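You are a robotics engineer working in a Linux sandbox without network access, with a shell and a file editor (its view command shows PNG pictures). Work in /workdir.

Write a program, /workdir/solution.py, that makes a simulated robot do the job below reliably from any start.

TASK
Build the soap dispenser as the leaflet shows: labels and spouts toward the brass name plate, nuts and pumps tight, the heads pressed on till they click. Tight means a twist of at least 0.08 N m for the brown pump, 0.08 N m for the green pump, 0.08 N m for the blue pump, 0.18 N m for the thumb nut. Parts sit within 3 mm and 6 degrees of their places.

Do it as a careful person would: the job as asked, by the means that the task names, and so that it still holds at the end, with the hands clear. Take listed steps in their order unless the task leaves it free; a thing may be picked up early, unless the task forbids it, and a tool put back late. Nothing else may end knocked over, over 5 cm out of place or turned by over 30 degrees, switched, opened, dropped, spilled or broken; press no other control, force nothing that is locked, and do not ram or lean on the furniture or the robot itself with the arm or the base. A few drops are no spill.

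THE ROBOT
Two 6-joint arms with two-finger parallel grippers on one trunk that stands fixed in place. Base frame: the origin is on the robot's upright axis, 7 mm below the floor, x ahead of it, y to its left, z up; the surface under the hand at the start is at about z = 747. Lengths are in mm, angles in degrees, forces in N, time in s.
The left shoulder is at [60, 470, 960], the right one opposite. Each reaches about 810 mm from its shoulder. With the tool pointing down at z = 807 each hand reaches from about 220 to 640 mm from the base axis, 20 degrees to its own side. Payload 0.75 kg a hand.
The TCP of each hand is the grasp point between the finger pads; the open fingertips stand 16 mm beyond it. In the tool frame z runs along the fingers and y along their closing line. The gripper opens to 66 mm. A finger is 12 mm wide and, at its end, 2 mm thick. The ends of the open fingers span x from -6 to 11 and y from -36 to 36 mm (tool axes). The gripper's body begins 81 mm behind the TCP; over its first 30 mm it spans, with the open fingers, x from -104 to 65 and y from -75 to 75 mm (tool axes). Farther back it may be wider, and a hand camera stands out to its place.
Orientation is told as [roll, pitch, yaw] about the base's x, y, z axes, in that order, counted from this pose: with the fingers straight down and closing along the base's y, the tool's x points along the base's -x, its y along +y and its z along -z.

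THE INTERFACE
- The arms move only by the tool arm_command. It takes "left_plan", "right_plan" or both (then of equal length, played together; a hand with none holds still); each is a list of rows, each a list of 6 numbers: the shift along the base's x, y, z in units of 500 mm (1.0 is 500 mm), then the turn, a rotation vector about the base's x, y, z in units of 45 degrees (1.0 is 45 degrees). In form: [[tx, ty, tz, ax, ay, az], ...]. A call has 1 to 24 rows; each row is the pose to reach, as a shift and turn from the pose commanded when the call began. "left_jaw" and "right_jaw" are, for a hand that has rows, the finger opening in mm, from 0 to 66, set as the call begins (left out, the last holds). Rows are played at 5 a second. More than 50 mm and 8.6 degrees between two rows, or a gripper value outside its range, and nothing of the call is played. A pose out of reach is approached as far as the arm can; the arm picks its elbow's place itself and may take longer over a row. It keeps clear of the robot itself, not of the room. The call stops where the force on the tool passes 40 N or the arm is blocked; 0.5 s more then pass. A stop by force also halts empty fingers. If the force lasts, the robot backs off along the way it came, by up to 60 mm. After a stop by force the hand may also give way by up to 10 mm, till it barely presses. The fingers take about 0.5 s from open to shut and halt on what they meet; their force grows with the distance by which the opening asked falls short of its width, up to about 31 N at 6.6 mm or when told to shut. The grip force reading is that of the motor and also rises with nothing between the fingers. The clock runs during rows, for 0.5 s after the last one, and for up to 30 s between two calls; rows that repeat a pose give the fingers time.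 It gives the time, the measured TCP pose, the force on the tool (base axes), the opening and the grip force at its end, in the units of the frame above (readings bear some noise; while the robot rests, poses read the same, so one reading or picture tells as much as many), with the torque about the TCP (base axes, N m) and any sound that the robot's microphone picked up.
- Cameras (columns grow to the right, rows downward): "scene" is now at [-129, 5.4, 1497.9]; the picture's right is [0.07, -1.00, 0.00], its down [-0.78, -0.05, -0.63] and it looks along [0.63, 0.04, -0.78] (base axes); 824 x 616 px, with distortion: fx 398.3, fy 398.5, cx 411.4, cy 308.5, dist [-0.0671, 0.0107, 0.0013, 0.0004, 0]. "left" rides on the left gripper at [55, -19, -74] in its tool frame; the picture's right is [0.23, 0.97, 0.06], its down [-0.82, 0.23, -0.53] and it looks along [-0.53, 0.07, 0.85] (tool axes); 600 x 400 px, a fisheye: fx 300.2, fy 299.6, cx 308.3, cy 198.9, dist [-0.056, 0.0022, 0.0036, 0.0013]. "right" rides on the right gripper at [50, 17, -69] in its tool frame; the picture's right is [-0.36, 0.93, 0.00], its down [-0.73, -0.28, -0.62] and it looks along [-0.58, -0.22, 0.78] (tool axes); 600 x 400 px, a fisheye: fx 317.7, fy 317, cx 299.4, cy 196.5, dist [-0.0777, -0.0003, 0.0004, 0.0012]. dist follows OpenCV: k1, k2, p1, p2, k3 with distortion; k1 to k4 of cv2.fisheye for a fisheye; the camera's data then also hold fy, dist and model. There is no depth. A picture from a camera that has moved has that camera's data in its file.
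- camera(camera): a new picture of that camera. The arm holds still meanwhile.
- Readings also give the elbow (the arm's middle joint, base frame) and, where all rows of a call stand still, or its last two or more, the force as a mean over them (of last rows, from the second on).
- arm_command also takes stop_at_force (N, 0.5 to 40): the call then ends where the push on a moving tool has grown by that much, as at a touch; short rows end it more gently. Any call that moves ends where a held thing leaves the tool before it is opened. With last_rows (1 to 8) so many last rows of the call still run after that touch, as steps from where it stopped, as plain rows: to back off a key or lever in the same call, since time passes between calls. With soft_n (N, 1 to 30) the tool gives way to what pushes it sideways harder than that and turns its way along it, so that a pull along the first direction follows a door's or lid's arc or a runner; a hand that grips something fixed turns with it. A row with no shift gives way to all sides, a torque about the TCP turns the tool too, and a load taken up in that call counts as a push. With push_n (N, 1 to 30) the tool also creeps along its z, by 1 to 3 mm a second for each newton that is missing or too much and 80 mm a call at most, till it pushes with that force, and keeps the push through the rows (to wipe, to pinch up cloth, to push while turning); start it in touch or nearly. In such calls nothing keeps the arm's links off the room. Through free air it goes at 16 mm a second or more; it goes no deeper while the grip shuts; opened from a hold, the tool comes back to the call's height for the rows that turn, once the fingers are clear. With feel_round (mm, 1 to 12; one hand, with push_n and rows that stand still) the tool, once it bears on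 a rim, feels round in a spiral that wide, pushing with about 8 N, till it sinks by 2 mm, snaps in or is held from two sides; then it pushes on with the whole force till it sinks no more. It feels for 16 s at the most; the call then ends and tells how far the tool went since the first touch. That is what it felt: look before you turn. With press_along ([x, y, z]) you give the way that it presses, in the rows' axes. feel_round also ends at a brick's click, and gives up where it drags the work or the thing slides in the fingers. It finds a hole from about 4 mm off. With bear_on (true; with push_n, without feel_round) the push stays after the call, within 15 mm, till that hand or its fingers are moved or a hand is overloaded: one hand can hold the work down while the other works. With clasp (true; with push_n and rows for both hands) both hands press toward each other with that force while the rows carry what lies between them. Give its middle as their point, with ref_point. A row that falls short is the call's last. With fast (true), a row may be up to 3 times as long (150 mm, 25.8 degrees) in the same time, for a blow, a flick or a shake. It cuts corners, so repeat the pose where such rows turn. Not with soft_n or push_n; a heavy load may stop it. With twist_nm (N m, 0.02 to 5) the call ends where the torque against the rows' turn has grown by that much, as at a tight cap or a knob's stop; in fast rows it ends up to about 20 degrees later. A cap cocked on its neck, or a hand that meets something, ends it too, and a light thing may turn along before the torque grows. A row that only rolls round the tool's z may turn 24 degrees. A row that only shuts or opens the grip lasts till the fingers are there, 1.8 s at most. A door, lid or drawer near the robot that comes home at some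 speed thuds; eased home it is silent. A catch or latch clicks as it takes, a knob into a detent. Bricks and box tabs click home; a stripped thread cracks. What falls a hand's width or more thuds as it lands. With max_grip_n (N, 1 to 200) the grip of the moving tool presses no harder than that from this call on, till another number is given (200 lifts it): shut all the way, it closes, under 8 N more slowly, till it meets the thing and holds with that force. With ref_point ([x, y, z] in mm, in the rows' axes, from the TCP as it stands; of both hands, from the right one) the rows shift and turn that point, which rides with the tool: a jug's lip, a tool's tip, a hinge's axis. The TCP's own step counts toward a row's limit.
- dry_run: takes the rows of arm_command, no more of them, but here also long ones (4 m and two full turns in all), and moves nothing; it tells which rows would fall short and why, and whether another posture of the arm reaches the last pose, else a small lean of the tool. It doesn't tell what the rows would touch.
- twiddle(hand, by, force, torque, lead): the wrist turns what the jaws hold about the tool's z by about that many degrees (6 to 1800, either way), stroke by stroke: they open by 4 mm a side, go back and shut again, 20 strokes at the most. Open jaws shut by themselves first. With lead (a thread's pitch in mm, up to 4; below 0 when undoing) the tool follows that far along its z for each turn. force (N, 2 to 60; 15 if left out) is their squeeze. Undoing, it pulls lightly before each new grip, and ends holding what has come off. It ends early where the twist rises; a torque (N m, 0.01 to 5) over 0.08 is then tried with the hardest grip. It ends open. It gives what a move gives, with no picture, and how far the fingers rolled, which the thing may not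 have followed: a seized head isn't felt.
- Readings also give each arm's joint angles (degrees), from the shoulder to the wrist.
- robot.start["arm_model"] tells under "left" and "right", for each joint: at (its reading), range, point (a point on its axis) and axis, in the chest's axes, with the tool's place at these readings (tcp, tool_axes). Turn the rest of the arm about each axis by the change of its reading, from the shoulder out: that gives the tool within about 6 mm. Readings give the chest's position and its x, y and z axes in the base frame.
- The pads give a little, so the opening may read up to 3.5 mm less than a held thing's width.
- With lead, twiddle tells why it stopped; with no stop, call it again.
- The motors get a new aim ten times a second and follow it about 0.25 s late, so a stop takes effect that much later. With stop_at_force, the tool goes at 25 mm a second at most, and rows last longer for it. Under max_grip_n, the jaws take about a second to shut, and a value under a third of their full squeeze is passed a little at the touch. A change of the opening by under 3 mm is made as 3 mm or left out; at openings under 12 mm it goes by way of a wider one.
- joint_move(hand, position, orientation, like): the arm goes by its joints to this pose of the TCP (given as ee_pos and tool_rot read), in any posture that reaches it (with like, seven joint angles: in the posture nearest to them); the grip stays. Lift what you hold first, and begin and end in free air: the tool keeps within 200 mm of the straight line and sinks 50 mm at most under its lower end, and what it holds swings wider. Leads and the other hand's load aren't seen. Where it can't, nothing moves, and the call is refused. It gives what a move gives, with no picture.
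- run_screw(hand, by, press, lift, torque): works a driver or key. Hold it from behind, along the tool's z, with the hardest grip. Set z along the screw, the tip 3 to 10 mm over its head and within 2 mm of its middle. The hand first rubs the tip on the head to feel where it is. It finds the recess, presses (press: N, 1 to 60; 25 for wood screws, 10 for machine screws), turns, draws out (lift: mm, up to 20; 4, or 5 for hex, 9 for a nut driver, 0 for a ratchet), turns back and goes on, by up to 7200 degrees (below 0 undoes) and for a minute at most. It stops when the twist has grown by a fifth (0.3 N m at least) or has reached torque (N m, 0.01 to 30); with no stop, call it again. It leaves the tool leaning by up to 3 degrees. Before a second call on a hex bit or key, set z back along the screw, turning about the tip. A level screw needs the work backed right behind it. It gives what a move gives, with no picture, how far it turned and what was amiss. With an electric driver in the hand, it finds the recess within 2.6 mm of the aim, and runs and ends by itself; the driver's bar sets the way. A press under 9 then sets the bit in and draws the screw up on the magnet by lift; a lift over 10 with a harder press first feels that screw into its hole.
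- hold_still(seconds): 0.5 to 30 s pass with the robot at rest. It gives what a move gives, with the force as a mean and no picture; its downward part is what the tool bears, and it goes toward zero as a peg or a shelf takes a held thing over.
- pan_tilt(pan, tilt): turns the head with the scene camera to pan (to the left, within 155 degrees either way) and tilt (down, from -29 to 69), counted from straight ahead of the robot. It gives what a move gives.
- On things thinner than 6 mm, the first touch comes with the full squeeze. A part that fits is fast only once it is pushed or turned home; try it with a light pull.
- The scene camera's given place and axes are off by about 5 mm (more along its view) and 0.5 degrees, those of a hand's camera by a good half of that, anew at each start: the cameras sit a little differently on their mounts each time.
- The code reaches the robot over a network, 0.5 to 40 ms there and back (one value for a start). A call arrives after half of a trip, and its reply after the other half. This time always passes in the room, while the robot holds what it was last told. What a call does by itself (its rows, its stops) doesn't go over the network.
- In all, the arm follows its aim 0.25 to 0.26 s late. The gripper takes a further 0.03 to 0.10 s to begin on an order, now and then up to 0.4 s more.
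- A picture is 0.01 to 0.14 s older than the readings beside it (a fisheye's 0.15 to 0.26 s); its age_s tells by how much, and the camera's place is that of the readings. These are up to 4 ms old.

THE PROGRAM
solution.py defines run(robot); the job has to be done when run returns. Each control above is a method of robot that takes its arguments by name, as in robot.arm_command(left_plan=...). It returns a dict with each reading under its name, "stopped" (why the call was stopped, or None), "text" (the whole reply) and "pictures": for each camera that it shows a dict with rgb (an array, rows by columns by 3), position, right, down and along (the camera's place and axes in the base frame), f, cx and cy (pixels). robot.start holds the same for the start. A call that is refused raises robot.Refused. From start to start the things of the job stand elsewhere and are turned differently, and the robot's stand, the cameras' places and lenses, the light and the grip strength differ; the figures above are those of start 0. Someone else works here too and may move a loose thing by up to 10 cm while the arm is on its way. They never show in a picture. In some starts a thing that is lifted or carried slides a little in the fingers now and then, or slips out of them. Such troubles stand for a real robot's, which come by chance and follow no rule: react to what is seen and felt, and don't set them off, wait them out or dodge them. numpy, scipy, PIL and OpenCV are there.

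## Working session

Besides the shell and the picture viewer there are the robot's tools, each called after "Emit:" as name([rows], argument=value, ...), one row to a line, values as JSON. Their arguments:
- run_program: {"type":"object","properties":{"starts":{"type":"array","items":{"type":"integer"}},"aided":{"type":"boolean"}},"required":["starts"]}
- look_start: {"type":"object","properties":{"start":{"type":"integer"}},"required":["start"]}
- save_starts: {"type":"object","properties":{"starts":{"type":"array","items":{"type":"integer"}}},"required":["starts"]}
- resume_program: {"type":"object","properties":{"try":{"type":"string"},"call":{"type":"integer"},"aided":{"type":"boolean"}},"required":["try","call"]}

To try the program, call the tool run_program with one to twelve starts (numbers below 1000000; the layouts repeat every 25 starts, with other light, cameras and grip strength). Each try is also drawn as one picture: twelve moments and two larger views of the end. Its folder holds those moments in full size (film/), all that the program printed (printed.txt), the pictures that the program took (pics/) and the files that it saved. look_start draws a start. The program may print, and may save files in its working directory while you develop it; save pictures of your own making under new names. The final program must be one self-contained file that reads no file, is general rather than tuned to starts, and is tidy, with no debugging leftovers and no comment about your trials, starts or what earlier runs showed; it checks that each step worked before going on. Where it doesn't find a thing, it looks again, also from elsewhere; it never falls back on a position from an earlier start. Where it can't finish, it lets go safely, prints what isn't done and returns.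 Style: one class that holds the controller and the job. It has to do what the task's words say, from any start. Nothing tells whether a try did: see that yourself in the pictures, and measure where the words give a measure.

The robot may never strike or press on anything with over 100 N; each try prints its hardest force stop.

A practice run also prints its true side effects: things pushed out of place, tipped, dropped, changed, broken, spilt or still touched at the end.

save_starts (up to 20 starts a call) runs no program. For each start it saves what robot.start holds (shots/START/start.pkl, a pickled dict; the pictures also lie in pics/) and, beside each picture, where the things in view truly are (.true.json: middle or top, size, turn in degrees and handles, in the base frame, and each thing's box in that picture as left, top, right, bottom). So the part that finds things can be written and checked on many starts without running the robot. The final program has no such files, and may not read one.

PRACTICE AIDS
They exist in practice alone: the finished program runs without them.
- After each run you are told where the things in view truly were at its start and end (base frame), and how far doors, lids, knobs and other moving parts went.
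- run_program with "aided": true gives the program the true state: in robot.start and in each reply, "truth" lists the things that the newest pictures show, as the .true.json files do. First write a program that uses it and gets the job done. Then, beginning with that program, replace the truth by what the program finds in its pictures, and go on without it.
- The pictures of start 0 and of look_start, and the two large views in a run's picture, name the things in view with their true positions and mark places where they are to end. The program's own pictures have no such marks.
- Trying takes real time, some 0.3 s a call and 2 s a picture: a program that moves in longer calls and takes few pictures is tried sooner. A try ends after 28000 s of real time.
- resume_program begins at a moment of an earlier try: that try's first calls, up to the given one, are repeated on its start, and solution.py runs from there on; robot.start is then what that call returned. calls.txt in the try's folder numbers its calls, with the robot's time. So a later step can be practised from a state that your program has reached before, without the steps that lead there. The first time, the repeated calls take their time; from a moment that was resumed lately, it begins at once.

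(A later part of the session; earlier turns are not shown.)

```bash
cd /workdir; cat src/40_hand.py src/50_state.py; cat dev/t50.py; ls runs/047_start135 2>/dev/null || ls -d */047*
```

```text
# The hand as balls (centre and radius) for collisions, and the ways to grip each part

FINGER_BALLS = np.array([(x, 1.2 + 0.27 * depth, 16 - depth, 1.9 + 0.19 * depth)
                         for depth in (2, 6, 11, 18, 26, 36)
                         for x in (-2 - 0.15 * depth, 3, 8.5)]
                        + [(x, 19, z, 16) for x in (-12, 14) for z in (-40, -60)])
PALM_BALLS = np.array([(x, y, -96, 21) for x in (-15, 6) for y in range(-60, 61, 20)]
                      + [(52, y, -80, 22) for y in (-18, 0, 18)]
                      + [(x, y, -114, 31) for x in (-55, -98) for y in (-9, 9)]
                      + [(0, 0, z, 46) for z in (-130, -165, -200)])
TILTS, ROUND = np.arange(-153, 154, 9), np.arange(0, 360, 10)
STEEP, UPRIGHT = TILTS[abs(TILTS) < 60], TILTS[abs(TILTS) < 40]


def hand_balls(opening):
    balls = FINGER_BALLS + (0, opening / 2, 0, 0)
    return np.r_[balls, balls * (1, -1, 1, 1), PALM_BALLS]


def hull(thing, pose):
    """Balls on the edges of a thing at this pose."""
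    points = carry(pose, thinned(thing.shape, 60).edges[:, :3])
    return np.c_[points, np.full(len(points), 3)]


def clearance(solids, points):
    """The distance of each point from the nearest solid."""
    flat = np.c_[points.reshape(-1, 3), np.ones(points.size // 3)].T.astype(np.float32)
    planes = np.swapaxes(solids, 0, 1).astype(np.float32)
    return reduce(np.maximum, (side @ flat for side in planes)).min(0).reshape(points.shape[:-1])


def strain(joints):
    """How awkward a posture is; endless beyond the joints' limits."""
    nearness = np.exp(np.minimum(np.maximum(LOWEST - joints, joints - HIGHEST), 0) / 7)
    cost = nearness.sum(-1) + (joints[..., 3] / 100) ** 2 + (joints[..., 5] / 400) ** 2
    return np.where(headroom(joints) < 0, np.inf, cost)


def grips(width, yaws, tilts, z, x=(0,), y=(0,), cost=0, leans=(0,), play=14, leeway=4,
          final=False):
    """Tool poses that pinch a thing at these places.

    Only final grips are used to mount it. Those that keep the camera high aim best.
    """
    table = grid(x, y, z, yaws, leans, tilts)
    poses = (shift(table[:, :3]) @ turn(Z, table[:, 3]) @ turn(X, table[:, 4])
             @ turn(Y, table[:, 5]) @ DOWN @ shift((-3.5 * any(tilts), 0, -11)))
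    return [Record(pose=pose, width=width, jaw=min(width + play, 66), leeway=leeway, final=final,
                   cost=cost + (row[2] != z[0]) / 4 + final * max(-row[5], 0) / 25)
            for pose, row in zip(poses, table)]


def across(limit, middle=0):
    """The yaws within a limit of the middle one, or of its opposite."""
    return ROUND[abs((ROUND - middle + 90) % 180 - 90) <= limit]


GRIPS = dict(
    stand=grips(48, across(0), STEEP, [104])
    + grips(11, across(0, 90), STEEP, [50, 40], (-89, 89), (-17, 17), 1),
    base=grips(12, across(0, 90), STEEP, [28], (-31, 31), (-6, 6))
    + grips(14, across(0), STEEP, [28], (-6, 6), (-32, 32)) + grips(14, ROUND, STEEP, [66], POSTS),
    bottle=grips(46, across(0), UPRIGHT, [71, 77], final=True)
    + grips(46, ROUND[::9], TILTS, [71, 77]) + grips(21, ROUND, STEEP, [110]),
    bar=grips(40, across(0), UPRIGHT, [2.5, 6], final=True)
    + grips(40, across(0), (-18, 0, 18), [4.5], (0, -20, 20), cost=3, leans=(-7, 0, 7), play=8,
            final=True)
    + grips(40, across(0), STEEP, [6], (0, -30, 30)),
    nut=grips(26, ROUND, UPRIGHT[2:], [8], final=True) + grips(26, ROUND, TILTS, [8, 11, 5])
    + grips(16, ROUND, [9], [8], cost=1, leans=(-90, 90)),
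    pump=grips(32, across(20), (-70, -60, -50, -40, 40, 50, 60, 70), [9], final=True)
    + grips(32, across(20), TILTS, [9]) + grips(8, across(10), TILTS, [31], cost=3),
    head=grips(25, across(30, 90), UPRIGHT[2:], [9], final=True)
    + grips(25, across(50, 90), TILTS, [10, 13])
    + grips(48, (-14, 14, 166, 194), TILTS, [15, 12], y=[-11.5], cost=2)
    + grips(20, ROUND, [9], [10], cost=2, leans=(-90, 90)))

# Where a part that no grip suits can still be pinched askew: x, z and the greatest width
HANDLES = dict(bottle=[(0, 20, 52), (0, 108, 28)], bar=[(x, 3, 48) for x in (-110, 0, 110)],
               nut=[(0, 8, 30)], pump=[(0, 9, 36), (0, -45, 17), (0, -88, 17)], head=[(0, 10, 30)])


def pinches(thing):
    return [altered(grip, pose=invert(thing.pose) @ shift(carry(thing.pose, (x, 0, z))) @ grip.pose)
            for x, z, width in HANDLES[thing.kind]
            for grip in grips(width, ROUND, TILTS, [1, 5], play=9, leeway=18)]


# How each thing can rest, the usual way first, the turns that keep its outline, and the paint
# of the mark that tells these apart
RESTS = dict(stand=turn(X, (0, 101)), bottle=turn(Y, (0, 90)), pump=turn(Y, [90]),
             nut=turn(Y, (0, 90)), head=turn(Y, (0, 90, 90, 180)) @ turn(Z, (0, 14, 166, 0)))
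TWINS = dict(base=turn(Z, (0, 180)), stand=turn(Z, (0, 180)), bottle=turn(Z, ROUND[::9]),
             nut=np.array([ROOM, shift(16 * Z) @ turn(X, 180)]))
MARKS = dict(base=BRASS, bottle=LABEL, nut=BLACK)


def grounded(body, poses):
    """The poses raised or lowered till the body just touches the ground."""
    return shift(-Z * carry(poses, body.skin[:, :3]).min(-2)) @ poses


def departure(thing, pose, other):
    """The distance and the angle between two poses of a thing. A round one's spin is no matter."""
    step = gap(invert(other) @ pose, ROOM)
    return length(step[:3]), slant(other[:3, :3].T @ pose[:3, 2]) if thing.round else length(step[3:])


def fitting(gates, rise, yaws, rest, slip, depth=6.5, pitch=0, torque=0):
    """How a part goes in.

    It comes down from its rise and is let go at its rest, both counted from its seat. On the
    way it passes gates, each given by the height at which it meets a rim, the sideways
    tolerance there, and the x and z of the part's points that have to be in line. It is sunk
    into each by the depth. The slip is how far the part may have strayed from its grip.
    """
    gates = [Record(entry=entry, tolerance=tolerance, tips=shift(grid(x, [0], [z])), depth=depth)
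             for entry, tolerance, x, z in gates]
    return Record(gates=gates, rise=rise, spins=turn(Z, yaws), rest=rest, slip=slip, pitch=pitch,
                  torque=torque)


FITTINGS = dict(
    bottle=fitting([(23.5, 0.8, 0, 0)], 135, [0], 0, 12),
    bar=fitting([(26.5, 0.9, POCKETS, 0), (14.5, 0.9, POSTS, 0)], 50, [0, 180], 0, 12),
    nut=fitting([(8.5, 0.7, 0, 0)], 50, ROUND[::3], 6.8, 4.5, 4.5, pitch=1, torque=0.18),
    pump=fitting([(112, 2.5, 0, -98), (91, 4, 0, -98), (28, 1.2, 0, -14), (14, 1, 0, 0)],
                 135, ROUND, 6, 10, pitch=3, torque=0.08),
    head=fitting([(10.5, 0.6, 0, 0)], 55, [0], 5, 5, 4))


COLOURS = dict(brown=BROWN, green=GREEN, blue=BLUE)
SLACK = np.array([0.8, 0.8, 0.8, 0.15, 0.15, 0.15])
CELL, STROKE, GYRATION = 15, 158, 81
SURE, GOOD_FIT, POOR_FIT = 0.6, 0.5, 0.3


class Dispenser:
    """The controller and the job."""

    def __init__(self, robot):
        self.robot, self.reading = robot, robot.start
        self.random = np.random.default_rng(0)
        self.covariance, self.frames, self.things = np.zeros((0, 0)), [], []
        self.table = self.add_frame(shift(Z * 741), (0, 0, 10, 0, 0, 0))
        self.scene = self.add_frame(ROOM, (5, 5, 8, 0.5, 0.5, 0.5), tint=None)
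        self.arms = [self.add_arm(name) for name in ("left", "right")]
        self.deck_top, self.deck_contrast = self.arms[0].shoulder[2, 3] - 127, None
        self.deck = placed(DECK, shift(Z * self.deck_top))
        self.fixtures = np.concatenate([self.deck] + [
            placed(rod(0, -130, 20, 95, BLACK).solids, arm.shoulder) for arm in self.arms])
        self.cells = grid(range(185, 800, CELL), range(-690, 640, CELL), [0])
        self.unseen, self.bare = np.ones(len(self.cells)), np.zeros(len(self.cells))
        self.ceiling, self.reserved, self.bar_rest, self.mishaps = 210, [], [], 0
        self.site = self.home = self.current = None
        self.leaflet = self.add_thing("leaflet", make_leaflet(), PALE)
        self.base = self.add_thing("base", make_base(), SLATE)
        self.stand = self.add_thing("pump stand", make_stand(), WOOD)
        self.bar = self.add_thing("lock bar", make_bar(), PALE, [(0, 0, 107.5)])
        self.bottles, self.pumps, self.heads = (
            [self.add_thing(f"{colour} {kind}", make(paint), paint, [(x, 0, level)])
             for (colour, paint), x in zip(COLOURS.items(), POCKETS)]
            for kind, make, level in (("bottle", make_bottle, 12), ("pump", make_pump, 120),
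                                      ("head", make_head, 146)))
        self.nuts = [self.add_thing(f"{name} nut", make_nut(), BRASS, grid(POSTS, [0], [113.5]))
                     for name in ("first", "second")]
        self.parts = self.bottles + [self.bar] + self.nuts + self.pumps + self.heads
        for bottle, pump, head in zip(self.bottles, self.pumps, self.heads):
            pump.support, head.support = bottle, pump

    # What is known, and how well

    def add_slot(self, sigma):
        slot = len(self.covariance) + np.arange(6)
        self.covariance = np.pad(self.covariance, (0, 6))
        self.covariance[slot, slot] = np.square(sigma)
        return slot

    def add_frame(self, pose, sigma, **more):
        self.frames.append(Record(pose=pose, slot=self.add_slot(sigma), **more))
        return self.frames[-1]

    def add_arm(self, name):
        shoulder = shift(np.add(self.reading["chest position"],
                                self.reading["arm_model"][name]["point"][1]))
        view = make_view(self.reading["pictures"][name])
        mount = invert(self.read_tool(name)) @ view.pose
        arm = Record(name=name, shoulder=shoulder, lag=np.zeros(6), load=None, parked=False,
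                     grip=None, haven=None, view=view, stiction=np.ones(6), bias=np.zeros(6),
                     slot=self.add_slot((1, 0.7, 0.8, 2.5, 2.5, 2.5)),
                     root=self.add_frame(shoulder, (5, 5, 2.5, 0.3, 0.3, 0)),
                     slack=self.add_frame(ROOM, SLACK),
                     camera=self.add_frame(mount, (2.5, 2.5, 3, 0.35, 0.35, 0.35), tint=None))
        arm.joints = inverse(invert(shoulder) @ self.read_tool(name))
        arm.fingers = self.add_frame(ROOM, np.zeros(6), name=name, kind="fingers", paint=BLACK,
                                     hand=arm, mounted=False, done=False)
        return arm

    def add_thing(self, name, body, paint, places=()):
        kind = name.split()[-1]
        twins = TWINS.get(kind, ROOM[None])
        self.things.append(self.add_frame(
            ROOM, np.zeros(6), name=name, kind=kind, shape=body, paint=paint, places=places,
            rests=grounded(body, RESTS.get(kind, ROOM[None])), twins=twins,
            votes=np.zeros(len(twins)), mark=MARKS.get(kind), round=kind in ("nut", "pump"),
            grips=GRIPS.get(kind), fitting=FITTINGS.get(kind), support=None, seat=shift(-100 * Z),
            found=False, upset=0, hand=None, mounted=False, fast=False, done=False, fit=0, trust=0))
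        return self.things[-1]

    def read_tool(self, name):
        pose = shift(self.reading[f"{name}_ee_pos"])
        angles = self.reading[f"{name}_tool_rot"]
        pose[:3, :3] = Rotation.from_euler("xyz", angles, degrees=True).as_matrix()
        return pose @ DOWN

    def opening(self, arm):
        return self.reading[f"{arm.name}_opening"]

    def tool(self, arm):
        """Where the tool truly is."""
        return arm.root.pose @ forward(arm.joints + arm.bias)[2] @ arm.slack.pose

    def parent(self, thing):
        """The frame that holds a thing's pose: a tool, the base or the room."""
        return self.tool(thing.hand) if thing.hand else self.base.pose if thing.mounted else ROOM

    def pose(self, thing):
        return self.parent(thing) @ thing.pose

    def solids(self, thing, grow=0.0):
        return placed(thing.shape.solids, self.pose(thing), grow)

    def riders(self, thing):
        """The parts that are done and make one body with a thing."""
        return [part for part in self.parts if part.done and thing is self.base]

    def whole(self, thing):
        return join(thing.shape, *[moved(part.shape, part.pose) for part in self.riders(thing)])

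    def known(self):
        return [thing for thing in self.things if thing.found]

    def loosen(self, frame, sigma):
        """Adds doubt about a frame: along each of its axes, or along each of some steps."""
        steps = sigma if np.ndim(sigma) == 2 else np.diag(sigma)
        self.covariance[np.ix_(frame.slot, frame.slot)] += steps.T @ steps

    def freedom(self, thing, reach=1):
        """The steps that a thing may well have made unseen, within what holds it."""
        if thing.hand:
            swing = leverage(ROOM, shift(11 * Z), thing.pose[:3, 3])[:, 4] * 6 * reach
            spin = np.r_[0, 0, 0, thing.pose[:3, 2]] * 10 * (thing.kind == "head")
            return np.r_[4 * np.eye(6)[[0, 2]], [swing, spin]] * (thing.kind != "fingers")
        if thing.mounted:
            return np.diag([0.5, 0.5, 1, 0, 0, 8 if thing.kind == "head" else 2 * (not thing.round)])
        tipped = 3 * bool(thing.upset)
        return np.diag([2.5 * reach, 2.5 * reach, tipped, tipped, tipped, 3 * np.sqrt(reach)])

    def jolt(self, size):
        """Allows for the base and its parts having shifted under the hand."""
        self.loosen(self.base, (size, size, 0, 0, 0, size / 2))
        for part in self.riders(self.base):
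            self.loosen(part, self.freedom(part) * (0.5, 0.5, 0, 0, 0, 0.3))

    def assume(self, thing, pose, sigma, hand=None, under=None):
        """Starts the estimate of a thing afresh: in a hand, on the table or on the base."""
        thing.pose, thing.hand, thing.found, thing.mounted = pose, hand, True, under is self.base
        link = np.eye(len(self.covariance))
        link[thing.slot] = 0
        if under is self.table:
            link[np.ix_(thing.slot, under.slot)] = leverage(ROOM, under.pose, pose[:3, 3])
        self.covariance = link @ self.covariance @ link.T
        self.loosen(thing, sigma)

    def correct(self, step):
        for frame in self.frames:
            frame.pose = nudge(frame.pose, step[frame.slot])
        for arm in self.arms:
            arm.bias = arm.bias + step[arm.slot]

    def call(self, control, **arguments):
        """Runs a control and listens. An arm's small unmodelled errors change as it travels."""
        self.reading = getattr(self.robot, control)(**arguments)
        if any(word in str(self.reading.get("heard")) for word in ("snap", "click")):
            for head in self.heads:
                head.fast |= head is self.current
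        for arm in self.arms:
            joints = inverse(invert(arm.shoulder) @ self.read_tool(arm.name))
            kept = np.exp(-length(joints - arm.joints) / 60 - 0.03)
            arm.joints, slot = joints, arm.slack.slot
            arm.slack.pose = nudge(ROOM, gap(arm.slack.pose, ROOM) * kept)
            self.covariance[slot] *= kept
            self.covariance[:, slot] *= kept
            self.loosen(arm.slack, SLACK * np.sqrt(1 - kept ** 2))
        return self.reading

from dry import *
d,truth=load(sys.argv[1]); d.__class__=Dry; d.out=[]; d.looks=d.rows=d.moves=0
d.mishaps=3; t=[x for x in d.things if x.name==sys.argv[2]][0]
print(d.pose(t), t.trust, t.upset, t.votes)
print([(u['name'],u['centre'],u['yaw'],u['tilt']) for u in truth.values() if kind_of(u['name']) in (t.kind,'rest','base','stand')])
topmap(d)
for a in d.arms:
    g,c=d.takings(a,t,t.grips,d.obstacles(t)); print(a.name,len(g),c[:5])
    g,c=d.takings(a,t,pinches(t),d.obstacles(t)); print(a.name,'pinch',len(g),c[:5])
print('access',d.access(t,d.obstacles(t)), 'blocker', getattr(d.blocker(t,()),'name',None))
sp,c=d.free_spots(t,t.rests[:1],d.reserved+[placed(STAND_PLACE,d.home)]); print('spots',len(sp))
m=d.plan_relay(t,t.rests[:1],()); print('relay',m and m.cost)
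m=d.plan_tug(t); print('tug',m and m.cost)
1N.pkl
2N.pkl
bB.pkl
bH.pkl
bP.pkl
bar.pkl
calls.txt
dev.txt
film
film.png
gB.pkl
gH.pkl
gP.pkl
log.pkl
looks.pkl
o
pics
printed.txt
rB.pkl
rH.pkl
rP.pkl
solution.py
start.pkl
trouble880.pkl
trouble884.pkl
trouble887.pkl
trouble890.pkl
trouble893.pkl
trouble896.pkl
trouble899.pkl
trouble902.pkl
trouble905.pkl
```

```bash
cd /workdir; cat src/55_seeing.py src/60_moving.py src/65_finding.py
```

```text
    # Seeing

    def snap(self, arm):
        """A new picture from an arm's camera, or from the scene camera if there is no arm."""
        name = arm.name if arm else "scene"
        view = make_view(self.robot.camera(camera=name)["pictures"][name])
        view.arm, view.given = arm, view.pose
        self.aim(view)
        self.screen(view)
        camera = arm.camera if arm else self.scene
        spots = grid(range(230, 720, 14), range(-520, 520, 14), [self.table.pose[2, 3]])
        spots = spots[inside(view, project(view, spots))]
        spots = spots[~hidden(self.screens(view), view.pose[:3, 3], spots)]
        if len(spots) > 40 or camera.tint is None:
            tint = tints(sample(view.image, project(view, spots)))
            camera.tint = np.median(tint[tint[:, 2] >= np.percentile(tint[:, 2], 40)], 0)
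        if not arm:
            spots = grid(range(-50, 150, 14), range(-250, 250, 14), [self.deck_top])
            tint = tints(sample(view.image, project(view, spots)))
            self.deck_contrast = np.median(tint, 0) - camera.tint
        appraise(view, camera.tint, self.deck_contrast)
        return view

    def aim(self, view):
        arm = view.arm
        view.pose = self.tool(arm) @ arm.camera.pose if arm else view.given @ self.scene.pose

    def screen(self, view):
        for arm in self.arms:
            arm.fingers.shape = join(*[moved(body, shift(Y * side * self.opening(arm) / 2))
                                       for side, body in FINGERS.items()])
        view.solids = {thing.name: self.solids(thing, 0.7)
                       for thing in self.known() + [arm.fingers for arm in self.arms]}
        view.solids["deck"] = self.deck

    def screens(self, view, thing=None):
        own = [part.name for part in [thing, *self.riders(thing)] if part]
        return np.concatenate([solids for name, solids in view.solids.items() if name not in own])

    def sensitivity(self, view, thing):
        """The step of a thing against the camera, for each error in the estimate."""
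        matrix, arm, pivot = np.zeros((6, len(self.covariance))), view.arm, self.pose(thing)[:3, 3]
        matrix[:, thing.slot] = leverage(self.parent(thing), thing.pose, pivot)
        if thing.mounted:
            matrix[:, self.base.slot] = leverage(ROOM, self.base.pose, pivot)
        if not arm:
            matrix[:, self.scene.slot] = -leverage(view.given, self.scene.pose, pivot)
            return matrix
        tool = self.tool(arm)
        matrix[:, arm.camera.slot] = -leverage(tool, arm.camera.pose, pivot)
        if not thing.hand:
            joints = arm.joints + arm.bias
            lever = leverage(arm.root.pose, forward(joints)[2], pivot)
            matrix[:, arm.slot] = -lever @ jacobian(joints)
            matrix[:, arm.root.slot] = -leverage(ROOM, arm.root.pose, pivot)
            matrix[:, arm.slack.slot] = -leverage(tool, arm.slack.pose, pivot)
        return matrix

    def look(self, arm=None):
        """Takes a picture, follows the known things in it and seeks those that are missing."""
        view = self.snap(arm)
        if arm and not arm.load and self.opening(arm) > 15:
            self.follow(view, arm.fingers)
        sizes = {}
        for thing in self.known():
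            thing.fit = 0
            if thing.hand in (None, arm):
                part = visible(view, thing.shape, self.pose(thing), self.screens(view, thing))
                sizes[thing.name] = extent(view, part, self.pose(thing))
        for thing in sorted(self.known(), key=lambda thing: -sizes.get(thing.name, 0)):
            if sizes.get(thing.name, 0) > 8:
                self.judge(view, thing, self.follow(view, thing))
        for thing in self.things:
            for leaning in range(max(thing.upset, 1)):
                if not thing.hand and not thing.mounted and thing.trust < SURE + 0.15 * bool(thing.upset):
                    self.seek(view, thing, leaning)
        cells = carry(self.table.pose, self.cells)
        quality = sight(view, self.screens(view), cells, Z)
        self.unseen *= 1 - 0.9 * quality
        self.bare += quality * sample(view.paints[TABLE], project(view, cells))
        self.note("look", view)
        return view

    def follow(self, view, thing):
        """Fits a thing near where it is expected. A good fit goes into the estimate."""
        def search(samples, reach, lead):
            play = matrix[:, thing.slot] @ self.freedom(thing, reach).T
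            wider, samples = doubt + play @ play.T + 0.7 ** 2 * np.eye(6), thinned(samples, 120)
            jitter = np.linalg.cholesky(wider).T
            seeds = nudge(pose, self.random.normal(0, 1.2, (400, 6)) @ jitter)
            best = climb(lambda poses: likeness(view, samples, thing.paint, poses), seeds,
                         jitter / 2, self.random)
            other = fit_edges(view, body, best, pose, wider, screens, 0.7 * held)
            return other if other.fit > sighting.fit + lead else sighting

        pose, body, screens = self.pose(thing), self.whole(thing), self.screens(view, thing)
        matrix, held = self.sensitivity(view, thing), bool(view.arm) and thing is view.arm.load
        doubt = matrix @ self.covariance @ matrix.T + 0.4 ** 2 * np.eye(6)
        sighting = fit_edges(view, body, pose, pose, doubt, screens, 0.7 * held)
        scale = view.focal[0] / length(pose[:3, 3] - view.pose[:3, 3])
        blur = np.sqrt(np.trace(doubt[:3, :3]))
        if len(sighting.part.edges) and (sighting.fit < 0.65 or blur * scale > 6):
            sighting = search(sighting.part, 1, 0.025 if held else 0.05)
            if sighting.fit < 0.45 and not thing.mounted and (scale > 1.5 or thing is self.base):
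                sighting = search(body if held else sighting.part, 6, 0.12)
        sighting.fit *= sighting.share > 0.2 or length(gap(sighting.pose, pose)) < 4
        sighting.fit **= 0.55 if held else 1  # a load is out of focus and in the shade
        if sighting.fit > GOOD_FIT:
            if not held or self.changed(view, sighting):
                self.absorb(view, thing, sighting)
        elif (blur > 11 or scale < 0.5 or grazing(view, pose[:3, 3])
              or colouring(view, sighting.part, pose, BLACK) > -0.5):
            sighting.share = 0
        return sighting

    def changed(self, view, sighting):
        """Whether a hand's load shows in a new place. The same sight twice tells nothing more."""
        arm, edges = view.arm, sighting.part.edges
        if arm.sighted is not None:
            _, pixels, normals, weights = trace(view, edges, sighting.pose)
            offsets = np.sum((pixels - trace(view, edges, view.pose @ arm.sighted)[1]) * normals, -1)
            if np.average(offsets ** 2, weights=weights) < 1.9 ** 2:
                return False
            self.note("slid", arm.load, np.average(offsets ** 2, weights=weights) ** 0.5)
            self.loosen(arm.load, self.freedom(arm.load) / 2)
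        arm.sighted = invert(view.pose) @ sighting.pose
        return True

    def absorb(self, view, thing, sighting):
        """The filter's update. A thing that is far from where it should be has been moved,
        if it can move that way; otherwise the sighting counts less."""
        weights, force = edge_pull(view, sighting.part.edges, sighting.pose, 1)
        relative, offset = invert(view.pose) @ sighting.pose, np.zeros(len(self.covariance))
        for stage in range(6):
            matrix = self.sensitivity(view, thing)
            miss = gap(view.pose @ relative, self.pose(thing)) + matrix @ offset
            doubt = matrix @ self.covariance @ matrix.T
            damping = np.linalg.inv(np.eye(6) + weights @ doubt)
            pull = damping @ (force + weights @ miss)
            surprise = pull @ doubt @ pull / 20
            if surprise > 1 and stage == 0 and not thing.done:
                self.note("jump", thing, sighting.pose, pull @ doubt @ pull, *miss)
                own = np.linalg.solve(matrix[:, thing.slot], miss[:, None])
                ways = self.freedom(thing) / np.maximum(length(self.freedom(thing)), 1)[:, None]
                self.loosen(thing, (0.5 + 2 * abs(unit(ways) @ own)) * ways)
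            elif surprise > 1 and stage < 3 and thing.paint != BLACK:
                self.note("odd", thing, int(20 * surprise))
                weights, force = weights / (2 * surprise), force / (2 * surprise)
            else:
                step = self.covariance @ matrix.T @ pull
                self.correct(step - offset)
                self.aim(view)
                offset = step
        link = matrix @ self.covariance
        self.covariance -= link.T @ (damping @ weights + weights @ damping.T) / 2 @ link
        self.screen(view)

    def judge(self, view, thing, sighting):
        """Notes how well a thing suits the picture, and which way its mark faces."""
        thing.fit = sighting.fit
        if sighting.fit <= GOOD_FIT and sighting.share > 0.6:
            thing.trust *= 0 if sighting.fit < POOR_FIT else 0.8 if thing.trust < SURE else 1
        if thing.upset and not thing.hand and sighting.share > 0.6:
            thing.trust = min(thing.trust, sighting.fit + 0.03)
        if sighting.fit > GOOD_FIT:
            thing.trust = max(thing.trust, sighting.worth)
        if sighting.fit > GOOD_FIT and thing.mark and (thing.upset or not thing.round):
            thing.votes += [marking(view, thing, self.pose(thing) @ twin, self.screens(view, thing))
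                            for twin in thing.twins]
            best = thing.votes.argmax()
            thing.pose, thing.votes = thing.pose @ thing.twins[best], np.roll(thing.votes, -best)

    def stances(self, thing, leaning):
        """Poses in which to look for a thing: its usual one, or any after an upset."""
        rests = thing.rests if thing.upset else thing.rests[:1]
        if leaning:
            rests = turn(self.random.normal(0, 22, (300, 3))) @ self.random.choice(rests, 300)
            rests = shift(110 * Z * self.random.random((300, 1)) ** 6) @ grounded(thing.shape, rests)
        elif thing is self.bar:
            rests = shift(np.outer((14, 0), Z))
        return self.table.pose @ rests

    def seek(self, view, thing, leaning):
        """Searches the picture for a thing, flat on the table or leaning on something."""
        body, before = self.whole(thing), thing.pose
        others = [other for other in without(self.known(), [thing, *self.riders(thing)])
                  if other.trust]
        blanked = blank(view, [(other.shape, self.pose(other), other.paint) for other in others
                               if other.paint in (thing.paint, *PAINTS[thing.paint][2])])
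        screens = np.concatenate([self.deck] + [view.solids[other.name] for other in others])
        taken = np.concatenate([self.deck] + [self.solids(other, -1) for other in others
                                              if other.trust > SURE])
        middle = thing.shape.skin[thing.shape.skin[:, 7] == thing.paint, :3].mean(0)
        size = length(thing.shape.skin[:, :3] - middle).mean()
        jitter = np.diag(np.repeat([2 + size / 10, min(500 / size, 30)], 3)
                         * (1, 1, leaning, leaning / 2, leaning / 2, 1))
        doubt = np.diag((5, 5, 6, 6, 6, 5) if thing.upset else (5, 5, 3, 1, 1, 5)) ** 2
        coarse, best = moved(thinned(body, 130), shift(-middle)), None
        yaws = (-120, -60) if thing is self.leaflet else (0, 360)
        seeds = guesses(blanked, thing, self.stances(thing, leaning), yaws, screens,
                        self.random) @ shift(middle)
        for _ in range(6 if thing.upset else 3):
            if len(seeds) < 20 or (best and best.fit > 0.7 + 0.1 * thing.upset):
                break
            pose = climb(lambda poses: likeness(blanked, coarse, thing.paint, poses)
                         * in_area(thing, poses[..., :3, 3]), seeds, jitter, self.random)
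            seeds = seeds[(length(seeds[:, :3, 3] - pose[:3, 3]) > 20 + size)
                          | (seeds[:, :3, 2] @ pose[:3, 2] < (0.7 if thing.upset else -1))]
            overlap = np.mean(clearance(taken, carry(pose, coarse.skin[:, :3])) < 0)
            pose = pose @ shift(-middle)
            sighting = fit_edges(blanked, body, pose, pose, doubt, self.screens(view, thing))
            sighting.worth *= 1 - 0.1 * leaning - 0.05 * (pose[2, 2] < thing.rests[0, 2, 2] - 0.5)
            self.note("seek", thing, pose, sighting.fit, sighting.share, sighting.worth, overlap,
                      slant(pose[:3, 2]) / 100)
            if (sighting.fit * min(0.5 + sighting.share, 1) > GOOD_FIT + 0.05 * leaning
                    and sighting.share > 0.4 and overlap < 0.1
                    and sighting.worth > (best.worth if best else 0)):
                best, start = sighting, pose
        if best and best.worth > thing.trust + 0.04:
            tipped = 8 if leaning else 2 if thing.upset else 0.25
            raised = 8 if thing is self.bar else tipped
            self.assume(thing, start, (30, 30, raised, tipped, tipped, 15), under=self.table)
            thing.votes[:] = 0
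            self.absorb(view, thing, best)
            thing.pose = max(thing.pose @ thing.twins, key=lambda pose: pose[:, 0] @ before[:, 0])
            self.judge(view, thing, best)

    def note(self, *what):
        pass


    # Moving. Paths are lists of joint angles as the arm reads them.

    def solve(self, arm, poses):
        return inverse(invert(arm.root.pose) @ poses @ invert(arm.slack.pose)) - arm.bias

    def obstacles(self, *but):
        """The solids of the room and of the things in it. The table's top comes first.

        The bar's low rest is only known roughly, and gets a wide berth unless that leads nowhere.
        """
        things = [self.solids(thing) for thing in without(self.known(), but) if not thing.hand]
        return np.concatenate([placed(TABLE_TOP, self.table.pose), self.fixtures, *things,
                               *self.bar_rest * (self.mishaps < 3)])

    def balls(self, arm, jaw=0):
        """The balls of a hand and its load."""
        load = hull(arm.load, arm.load.pose) if arm.load else np.zeros((0, 4))
        return np.r_[hand_balls(max(jaw, self.opening(arm))), load]

    def room(self, arm, path, balls, solids):
        """The free distance round the forearm and the hand's balls, at each posture."""
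        elbow, wrist, tool = forward(path + arm.bias)
        forearm = carry(arm.root.pose, np.linspace(wrist, elbow, 5, axis=-2))
        points = np.concatenate([carry(arm.root.pose @ tool, balls[:, :3]), forearm], -2)
        return np.min(clearance(solids, points) - np.r_[balls[:, 3], [40] * 5], -1)

    def band(self, arm, joints):
        return friction(joints)[0] * arm.stiction

    def play(self, arm, path, jaw=None, force=None, **options):
        """Runs a path and tells whether it was stopped.

        The rows aim past each joint's dead band, and past its give under the force.
        """
        start, lag, plan = commanded(arm.joints, arm.lag), arm.lag, [np.zeros(6)]
        for before, joints in zip([arm.joints, *path], path):
            band = self.band(arm, joints)
            moves = abs(joints - before) > 0.02
            lag = np.where(moves, np.sign(joints - before) * band, np.clip(lag, -band, band))
            if force is not None:
                lag = give(joints, force)
            step = gap(commanded(joints, lag), start)
            count = int(max(length((step - plan[-1]).reshape(2, 3)) / (47, 8.1))) + 1
            plan += list(np.linspace(plan[-1], step, count + 1)[1:])
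        if jaw is not None:
            options[f"{arm.name}_jaw"] = float(jaw)
        return self.send(arm, plan[1:], path[-1] + lag, **options)

    def send(self, arm, steps, aim, **options):
        """Plays steps from the commanded pose, which end with the joints aimed at these angles."""
        plan = np.array([*steps[:23], steps[:24][-1]]) / np.repeat([500, 45], 3)
        reply = self.call("arm_command", **{f"{arm.name}_plan": plan.tolist()}, **options)
        stopped = bool(reply["stopped"]) or "out of reach" in reply["text"] or len(steps) > 24
        arm.lag = -friction(arm.joints)[1] * bool(reply["stopped"]) if stopped else aim - arm.joints
        return stopped

    def roll(self, arm, angle, pace=23, pitch=0, **options):
        """Turns the wrist alone to an angle, following a thread. Tells whether it was stopped."""
        start, by = commanded(arm.joints, arm.lag), angle - arm.joints[5] - arm.lag[5]
        step = np.r_[start[:3, 2] * pitch / 360, start[:3, 2]] * by
        aim = inverse(nudge(start, step)) - friction(arm.joints)[1]
        steps = np.linspace(0 * step, step, int(abs(by) / pace) + 2)[1:]
        return self.send(arm, steps, aim, **options)

    def swing(self, arm, path, jaw=None):
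        """Runs a path through free air. What the joints fall short shows their friction."""
        before = arm.lag / self.band(arm, arm.joints)
        if self.play(arm, path, jaw):
            raise RuntimeError(f"the {arm.name} arm was stopped: {self.reading['stopped']}")
        if self.reading[f"{arm.name}_force"][2] > 15:
            raise RuntimeError(f"the {arm.name} hand has come down on something")
        band, short = self.band(arm, arm.joints), path[-1] - arm.joints
        change = (arm.lag - short) / band - np.clip(before, -1, 1)
        if length(path[-1] - path[0]) < 15 and abs(before[1]) < 1.5:
            learnt = 0.5 * short * change / (change ** 2 + 1) / np.maximum(band, 0.5)
            arm.stiction = np.clip(arm.stiction * np.exp(np.clip(learnt, -0.2, 0.2)), 0.6, 2.2)
        arm.lag = np.clip(arm.lag, -band, band)

    def stay(self, arm, rows=1, **options):
        """Holds the commanded pose, while the fingers or a push do their work."""
        options[f"{arm.name}_plan"] = [[0.0] * 6] * rows
        return self.call("arm_command", **options)

    def jaw(self, arm, opening, **options):
        self.stay(arm, 3, **{f"{arm.name}_jaw": float(opening)}, **options)

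    def push(self, arm, joints, force):
        self.play(arm, [joints] * 3, force=-Z * force)

    def line(self, arm, goal, pace=20, excess=8):
        """A straight path to a tool pose, with so many mm to a row."""
        step = gap(goal, self.tool(arm))
        count = int(np.clip(max(length(step[:3]) / pace, length(step[3:]) / 5) + 1, 1, 20))
        path = self.solve(arm, nudge(self.tool(arm), np.linspace(0 * step, step, count + 1)[1:]))
        if headroom(path).min() < -excess:
            raise RuntimeError(f"the {arm.name} hand can't reach its goal")
        return path

    def glide(self, arm, goal, pace=20):
        self.swing(arm, self.line(arm, goal, pace))

    def trim(self, arm, goal, tip=ROOM):
        """Corrects a small sideways miss of a point of the tool without the sticky shoulder."""
        joints, weights = arm.joints + arm.bias, np.array([1, 1, 0.2, 0.7, 0.7, 1.5])
        here = self.tool(arm) @ tip
        rates = leverage(arm.root.pose, forward(joints)[2], here[:3, 3]) @ jacobian(joints)
        rates = rates * weights[:, None] * (1, 0, 1, 1, 1, 1)
        step = np.linalg.solve(rates.T @ rates + 0.3 * np.eye(6),
                               rates.T @ (gap(goal @ tip, here) * weights))
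        self.swing(arm, [arm.joints + step * (abs(step) > 0.02)])

    def settle(self, arm, goal, tolerance=1.0, pace=20):
        """Brings the tool to a pose in free air, creeping up on it against the friction."""
        for _ in range(6):
            miss = gap(goal, self.tool(arm))
            if abs(miss[2]) > 1 + tolerance or length(miss) > 5:
                self.glide(arm, goal, pace)
            elif max(length(miss[:2]), length(miss[3:])) > tolerance:
                self.trim(arm, goal)
            else:
                break

    def route(self, arm, goal, jaw):
        """A path to a posture that keeps the arm and its load clear of everything."""
        balls, solids, ends = self.balls(arm, jaw), self.obstacles(), np.array([arm.joints, goal])
        spare, best, found = self.room(arm, ends, balls, solids), None, 0
        for attempt in range(300):
            raising = self.random.uniform(0, min(4 * attempt, 40), (2, 1))
            vias = ends + raising * (0, -1, 0.3, 0, 0.7, 0)
            vias += self.random.normal(0, min(attempt / 6, 15), (2, 6)) * (0.5, 0, 1, 0.5, 0.7, 1)
            path = through(np.r_[ends[:1], np.clip(vias, LOWEST, HIGHEST), ends[1:]])
            places = forward(refined(path, 3))[2][:, :3, 3]
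            needed = np.min(spare[:, None] - 2 + length(places - places[[0, -1], None]) / 5, 0)
            lack = np.max(np.minimum(needed, 35) - self.room(arm, refined(path, 3), balls, solids))
            cost = len(path) + 10 * max(lack, 0)
            if not best or cost < best.cost:
                best = Record(path=path, cost=cost, lack=lack)
            found += lack <= 0
            if found > 3 or (found and not attempt):
                break
        if best.lack > 8:
            raise RuntimeError(f"no free way for the {arm.name} hand")
        return refined(best.path, 2 if arm.load is self.stand else 1)[1:]

    def travel(self, arm, goal, jaw=None):
        """Takes an arm to a posture, after parking the other one."""
        for other in self.arms:
            if other is not arm and not other.parked:
                self.park(other)
        arm.parked = False
        self.follow_route(arm, goal, jaw)

    def follow_route(self, arm, goal, jaw):
        path, arm.haven = self.route(arm, goal, jaw or 0), None
        for piece in np.array_split(path, len(path) // 17 + 1):
            self.swing(arm, piece, jaw)
        arm.haven = self.tool(arm)[:3, 3]

    def retreat(self, arm):
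        """Takes a hand straight back to where its last travel ended."""
        tool = self.tool(arm)
        if arm.haven is not None and length(arm.haven - tool[:3, 3]) > 10:
            self.swing(arm, self.line(arm, shift(arm.haven - tool[:3, 3]) @ tool, 12, excess=13))

    def park(self, arm):
        side = np.sign(arm.shoulder[1, 3])
        self.follow_route(arm, inverse(shift((200, 50 * side, 100)) @ DOWN), None)
        arm.parked = True

    # Finding things

    def inspect(self, points, normals, weights, arm=None, distance=(200, 340), choices=40):
        """Looks from where a hand's camera best sees these points of a surface."""
        count, solids, options = 600, self.obstacles(), []
        astray = any(not thing.trust for thing in (self.base, self.stand, *self.bottles))
        lowest = self.table.pose[2, 3] + max(self.ceiling, 150 * astray)
        for arm in [arm] if arm else self.arms:
            targets = self.random.choice(points, count, p=weights / weights.sum())
            lean, tilt, spin = self.random.uniform((-35, -15, -150), (35, 70, 150), (count, 3)).T
            poses = (turn(Z, heading(targets - arm.shoulder[:3, 3])) @ turn(X, lean)
                     @ turn(Y, -tilt) @ DOWN @ turn(Z, spin))
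            eyes = poses @ arm.camera.pose @ shift(Z * self.random.uniform(*distance, (count, 1)))
            poses = shift(targets - eyes[:, :3, 3]) @ poses
            path, balls = self.solve(arm, poses), self.balls(arm)
            fine = (headroom(path) > 8) & (poses[:, 2, 3] > lowest)
            path, poses = path[fine][:choices], poses[fine][:choices]
            if not len(path):
                continue
            for joints, pose, room in zip(path, poses, self.room(arm, path, balls, solids)):
                arm.view.pose = pose @ arm.camera.pose
                screens = np.r_[solids, placed(arm.fingers.shape.solids, pose)]
                gain = weights @ sight(arm.view, screens, points, normals) * (room > 30)
                effort = 1 + length(joints - arm.joints) / 600 + 0.3 * arm.parked
                options.append(Record(arm=arm, joints=joints, worth=gain / effort))
        best = max(options, key=lambda option: option.worth, default=None)
        if best and best.worth > 0:
            self.travel(best.arm, best.joints)
            self.look(best.arm)

    def overview(self):
        for arm in self.arms:
            if not arm.parked:
                self.park(arm)
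        self.look()

    def scan(self, weights, arm=None, choices=40):
        """Looks at the table where it hasn't been seen well."""
        weights = weights * (self.unseen + 1e-3) * (self.bare > -0.3) + 1e-9
        chosen = self.random.choice(len(weights), 500, p=weights / weights.sum())
        points = carry(self.table.pose, self.cells[chosen] + 10 * Z)
        self.inspect(points, Z, np.ones(len(points)), arm, choices=choices)

    def survey(self):
        """Finds everything, and teaches the filter each arm's errors from a few postures."""
        self.call("pan_tilt", pan=0, tilt=52)
        self.overview()
        for arm in self.arms:
            for _ in range(6):
                points = np.array([thing.pose[:3, 3] + 40 * Z for thing in self.known()
                                   if thing.trust] + [(400, 0, 800)])
                self.inspect(points, Z, np.exp(-length(points - arm.shoulder[:3, 3]) / 300), arm,
                             (240, 380), choices=4)
                self.ceiling -= 8
        for thing in self.things[1:]:
            self.find(thing)
        self.ceiling, self.home = 70, self.stand.pose
        self.bar_rest = [placed(BAR_REST, self.bar.pose)]

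    def examine(self, thing, paints=range(BLUE + 1)):
        """Takes a close look at a thing, or at its faces with these paints."""
        skin = moved(thing.shape, self.pose(thing)).skin
        skin = thinned(shape(skin=[skin[np.isin(skin[:, 7], paints)]]), 150).skin
        size = length(np.ptp(skin[:, :3], axis=0))
        self.inspect(skin[:, :3] + 2 * skin[:, 3:6], skin[:, 3:6], skin[:, 6],
                     distance=(130 + size / 2, 280 + size / 2))

    def find(self, thing):
        """Looks for a thing till it is beyond doubt: where it was, then ever farther off and
        in ever stranger stances."""
        if thing.found and not thing.trust:
            self.unseen[:] = 1
        for attempt in range(24):
            if thing.trust > SURE - attempt / 200:
                break
            thing.upset = max(thing.upset, min(attempt // (2 if thing.found else 8), 2))
            if thing.trust and attempt % 3 < 2:
                self.examine(thing)
            elif attempt % 6 == 2:
                self.overview()
            else:
                centre = thing.pose[:2, 3] if thing.found else (420, 0)
                radius = 100 + 40 * attempt if thing.found else 600
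                self.scan(np.exp(-(length(self.cells[:, :2] - centre) / radius) ** 2))
        else:
            raise LookupError(f"the {thing.name} is nowhere to be seen")
        if thing.round and abs(thing.pose[2, 2]) < 0.9:
            thing.pose = thing.pose @ turn(Z, heading(-thing.pose[2]))

    def read_mark(self, thing):
        """Finds a thing and its mark, and tells whether it is sure which way round it is."""
        for attempt in range(7):
            self.find(thing)
            lead = thing.votes[0] - thing.votes[1:].max(initial=0 if attempt < 3 else -np.inf)
            matters = thing.upset if thing.round else slant(thing.pose[:3, 2]) < 30
            if not (thing.mark and matters) or lead > (20 if thing.round else 300):
                return True
            self.examine(thing, [thing.mark] + [thing.paint] * thing.round)
        return False
```

```bash
cd /workdir/dev; export OMP_NUM_THREADS=1; python t50.py 047_start135/trouble890.pkl 'blue head'; cd ..; ./lq 047_start135 870 890 | cut -c1-200
```

```text
[[ -0.83   0.56  -0.02 633.54]
 [ -0.56  -0.83  -0.02  24.57]
 [ -0.03  -0.     1.   733.95]
 [  0.     0.     0.     1.  ]] 0.7466230273973018 0 [0.]
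[('dispenser base', [362.0, 24.0, 798.0], -116.0, 0), ('brown pump head', [379.0, 85.0, 893.0], -116.0, 1), ('green pump head', [351.0, 29.0, 893.0], -116.0, 0), ('blue pump head', [638.0, 26.0, 747.0], -169.0, 0), ('bar rest', [238.0, 304.0, 744.0], -73.0, 0), ('pump stand', [605.0, -283.0, 792.0], -105.0, 0)]
left 0 []
left pinch 0 []
right 0 []
right pinch 0 []
access inf blocker None
spots 1657
relay None
tug None
[873] seated green head [-0.14 0.25 1.41 0.38 -0.21 0.59] 58 73
[873] truly [ 0.6 -0.95 -0. 0. -0.31]
[873] BEGIN blue head t 1361.8
[873] move blue head left 3.7 [327.34 -25.67 881.26] 25 36.3 [ 0. 0. 70.]
[880] jump blue head [7529.92 58.24 21.88 0.3 0.95 0.75 10.04]
Trouble: the blue head isn't where it was
[880] TROUBLE confirm < grasp < pick < fetch < mount < install
Trouble: the blue head can't be moved
[884] TROUBLE set_aside < fetch < mount < install
Trouble: the blue head can't be moved
[887] TROUBLE set_aside < fetch < mount < install
Trouble: the blue head can't be moved
[890] TROUBLE set_aside < fetch < mount < install
```

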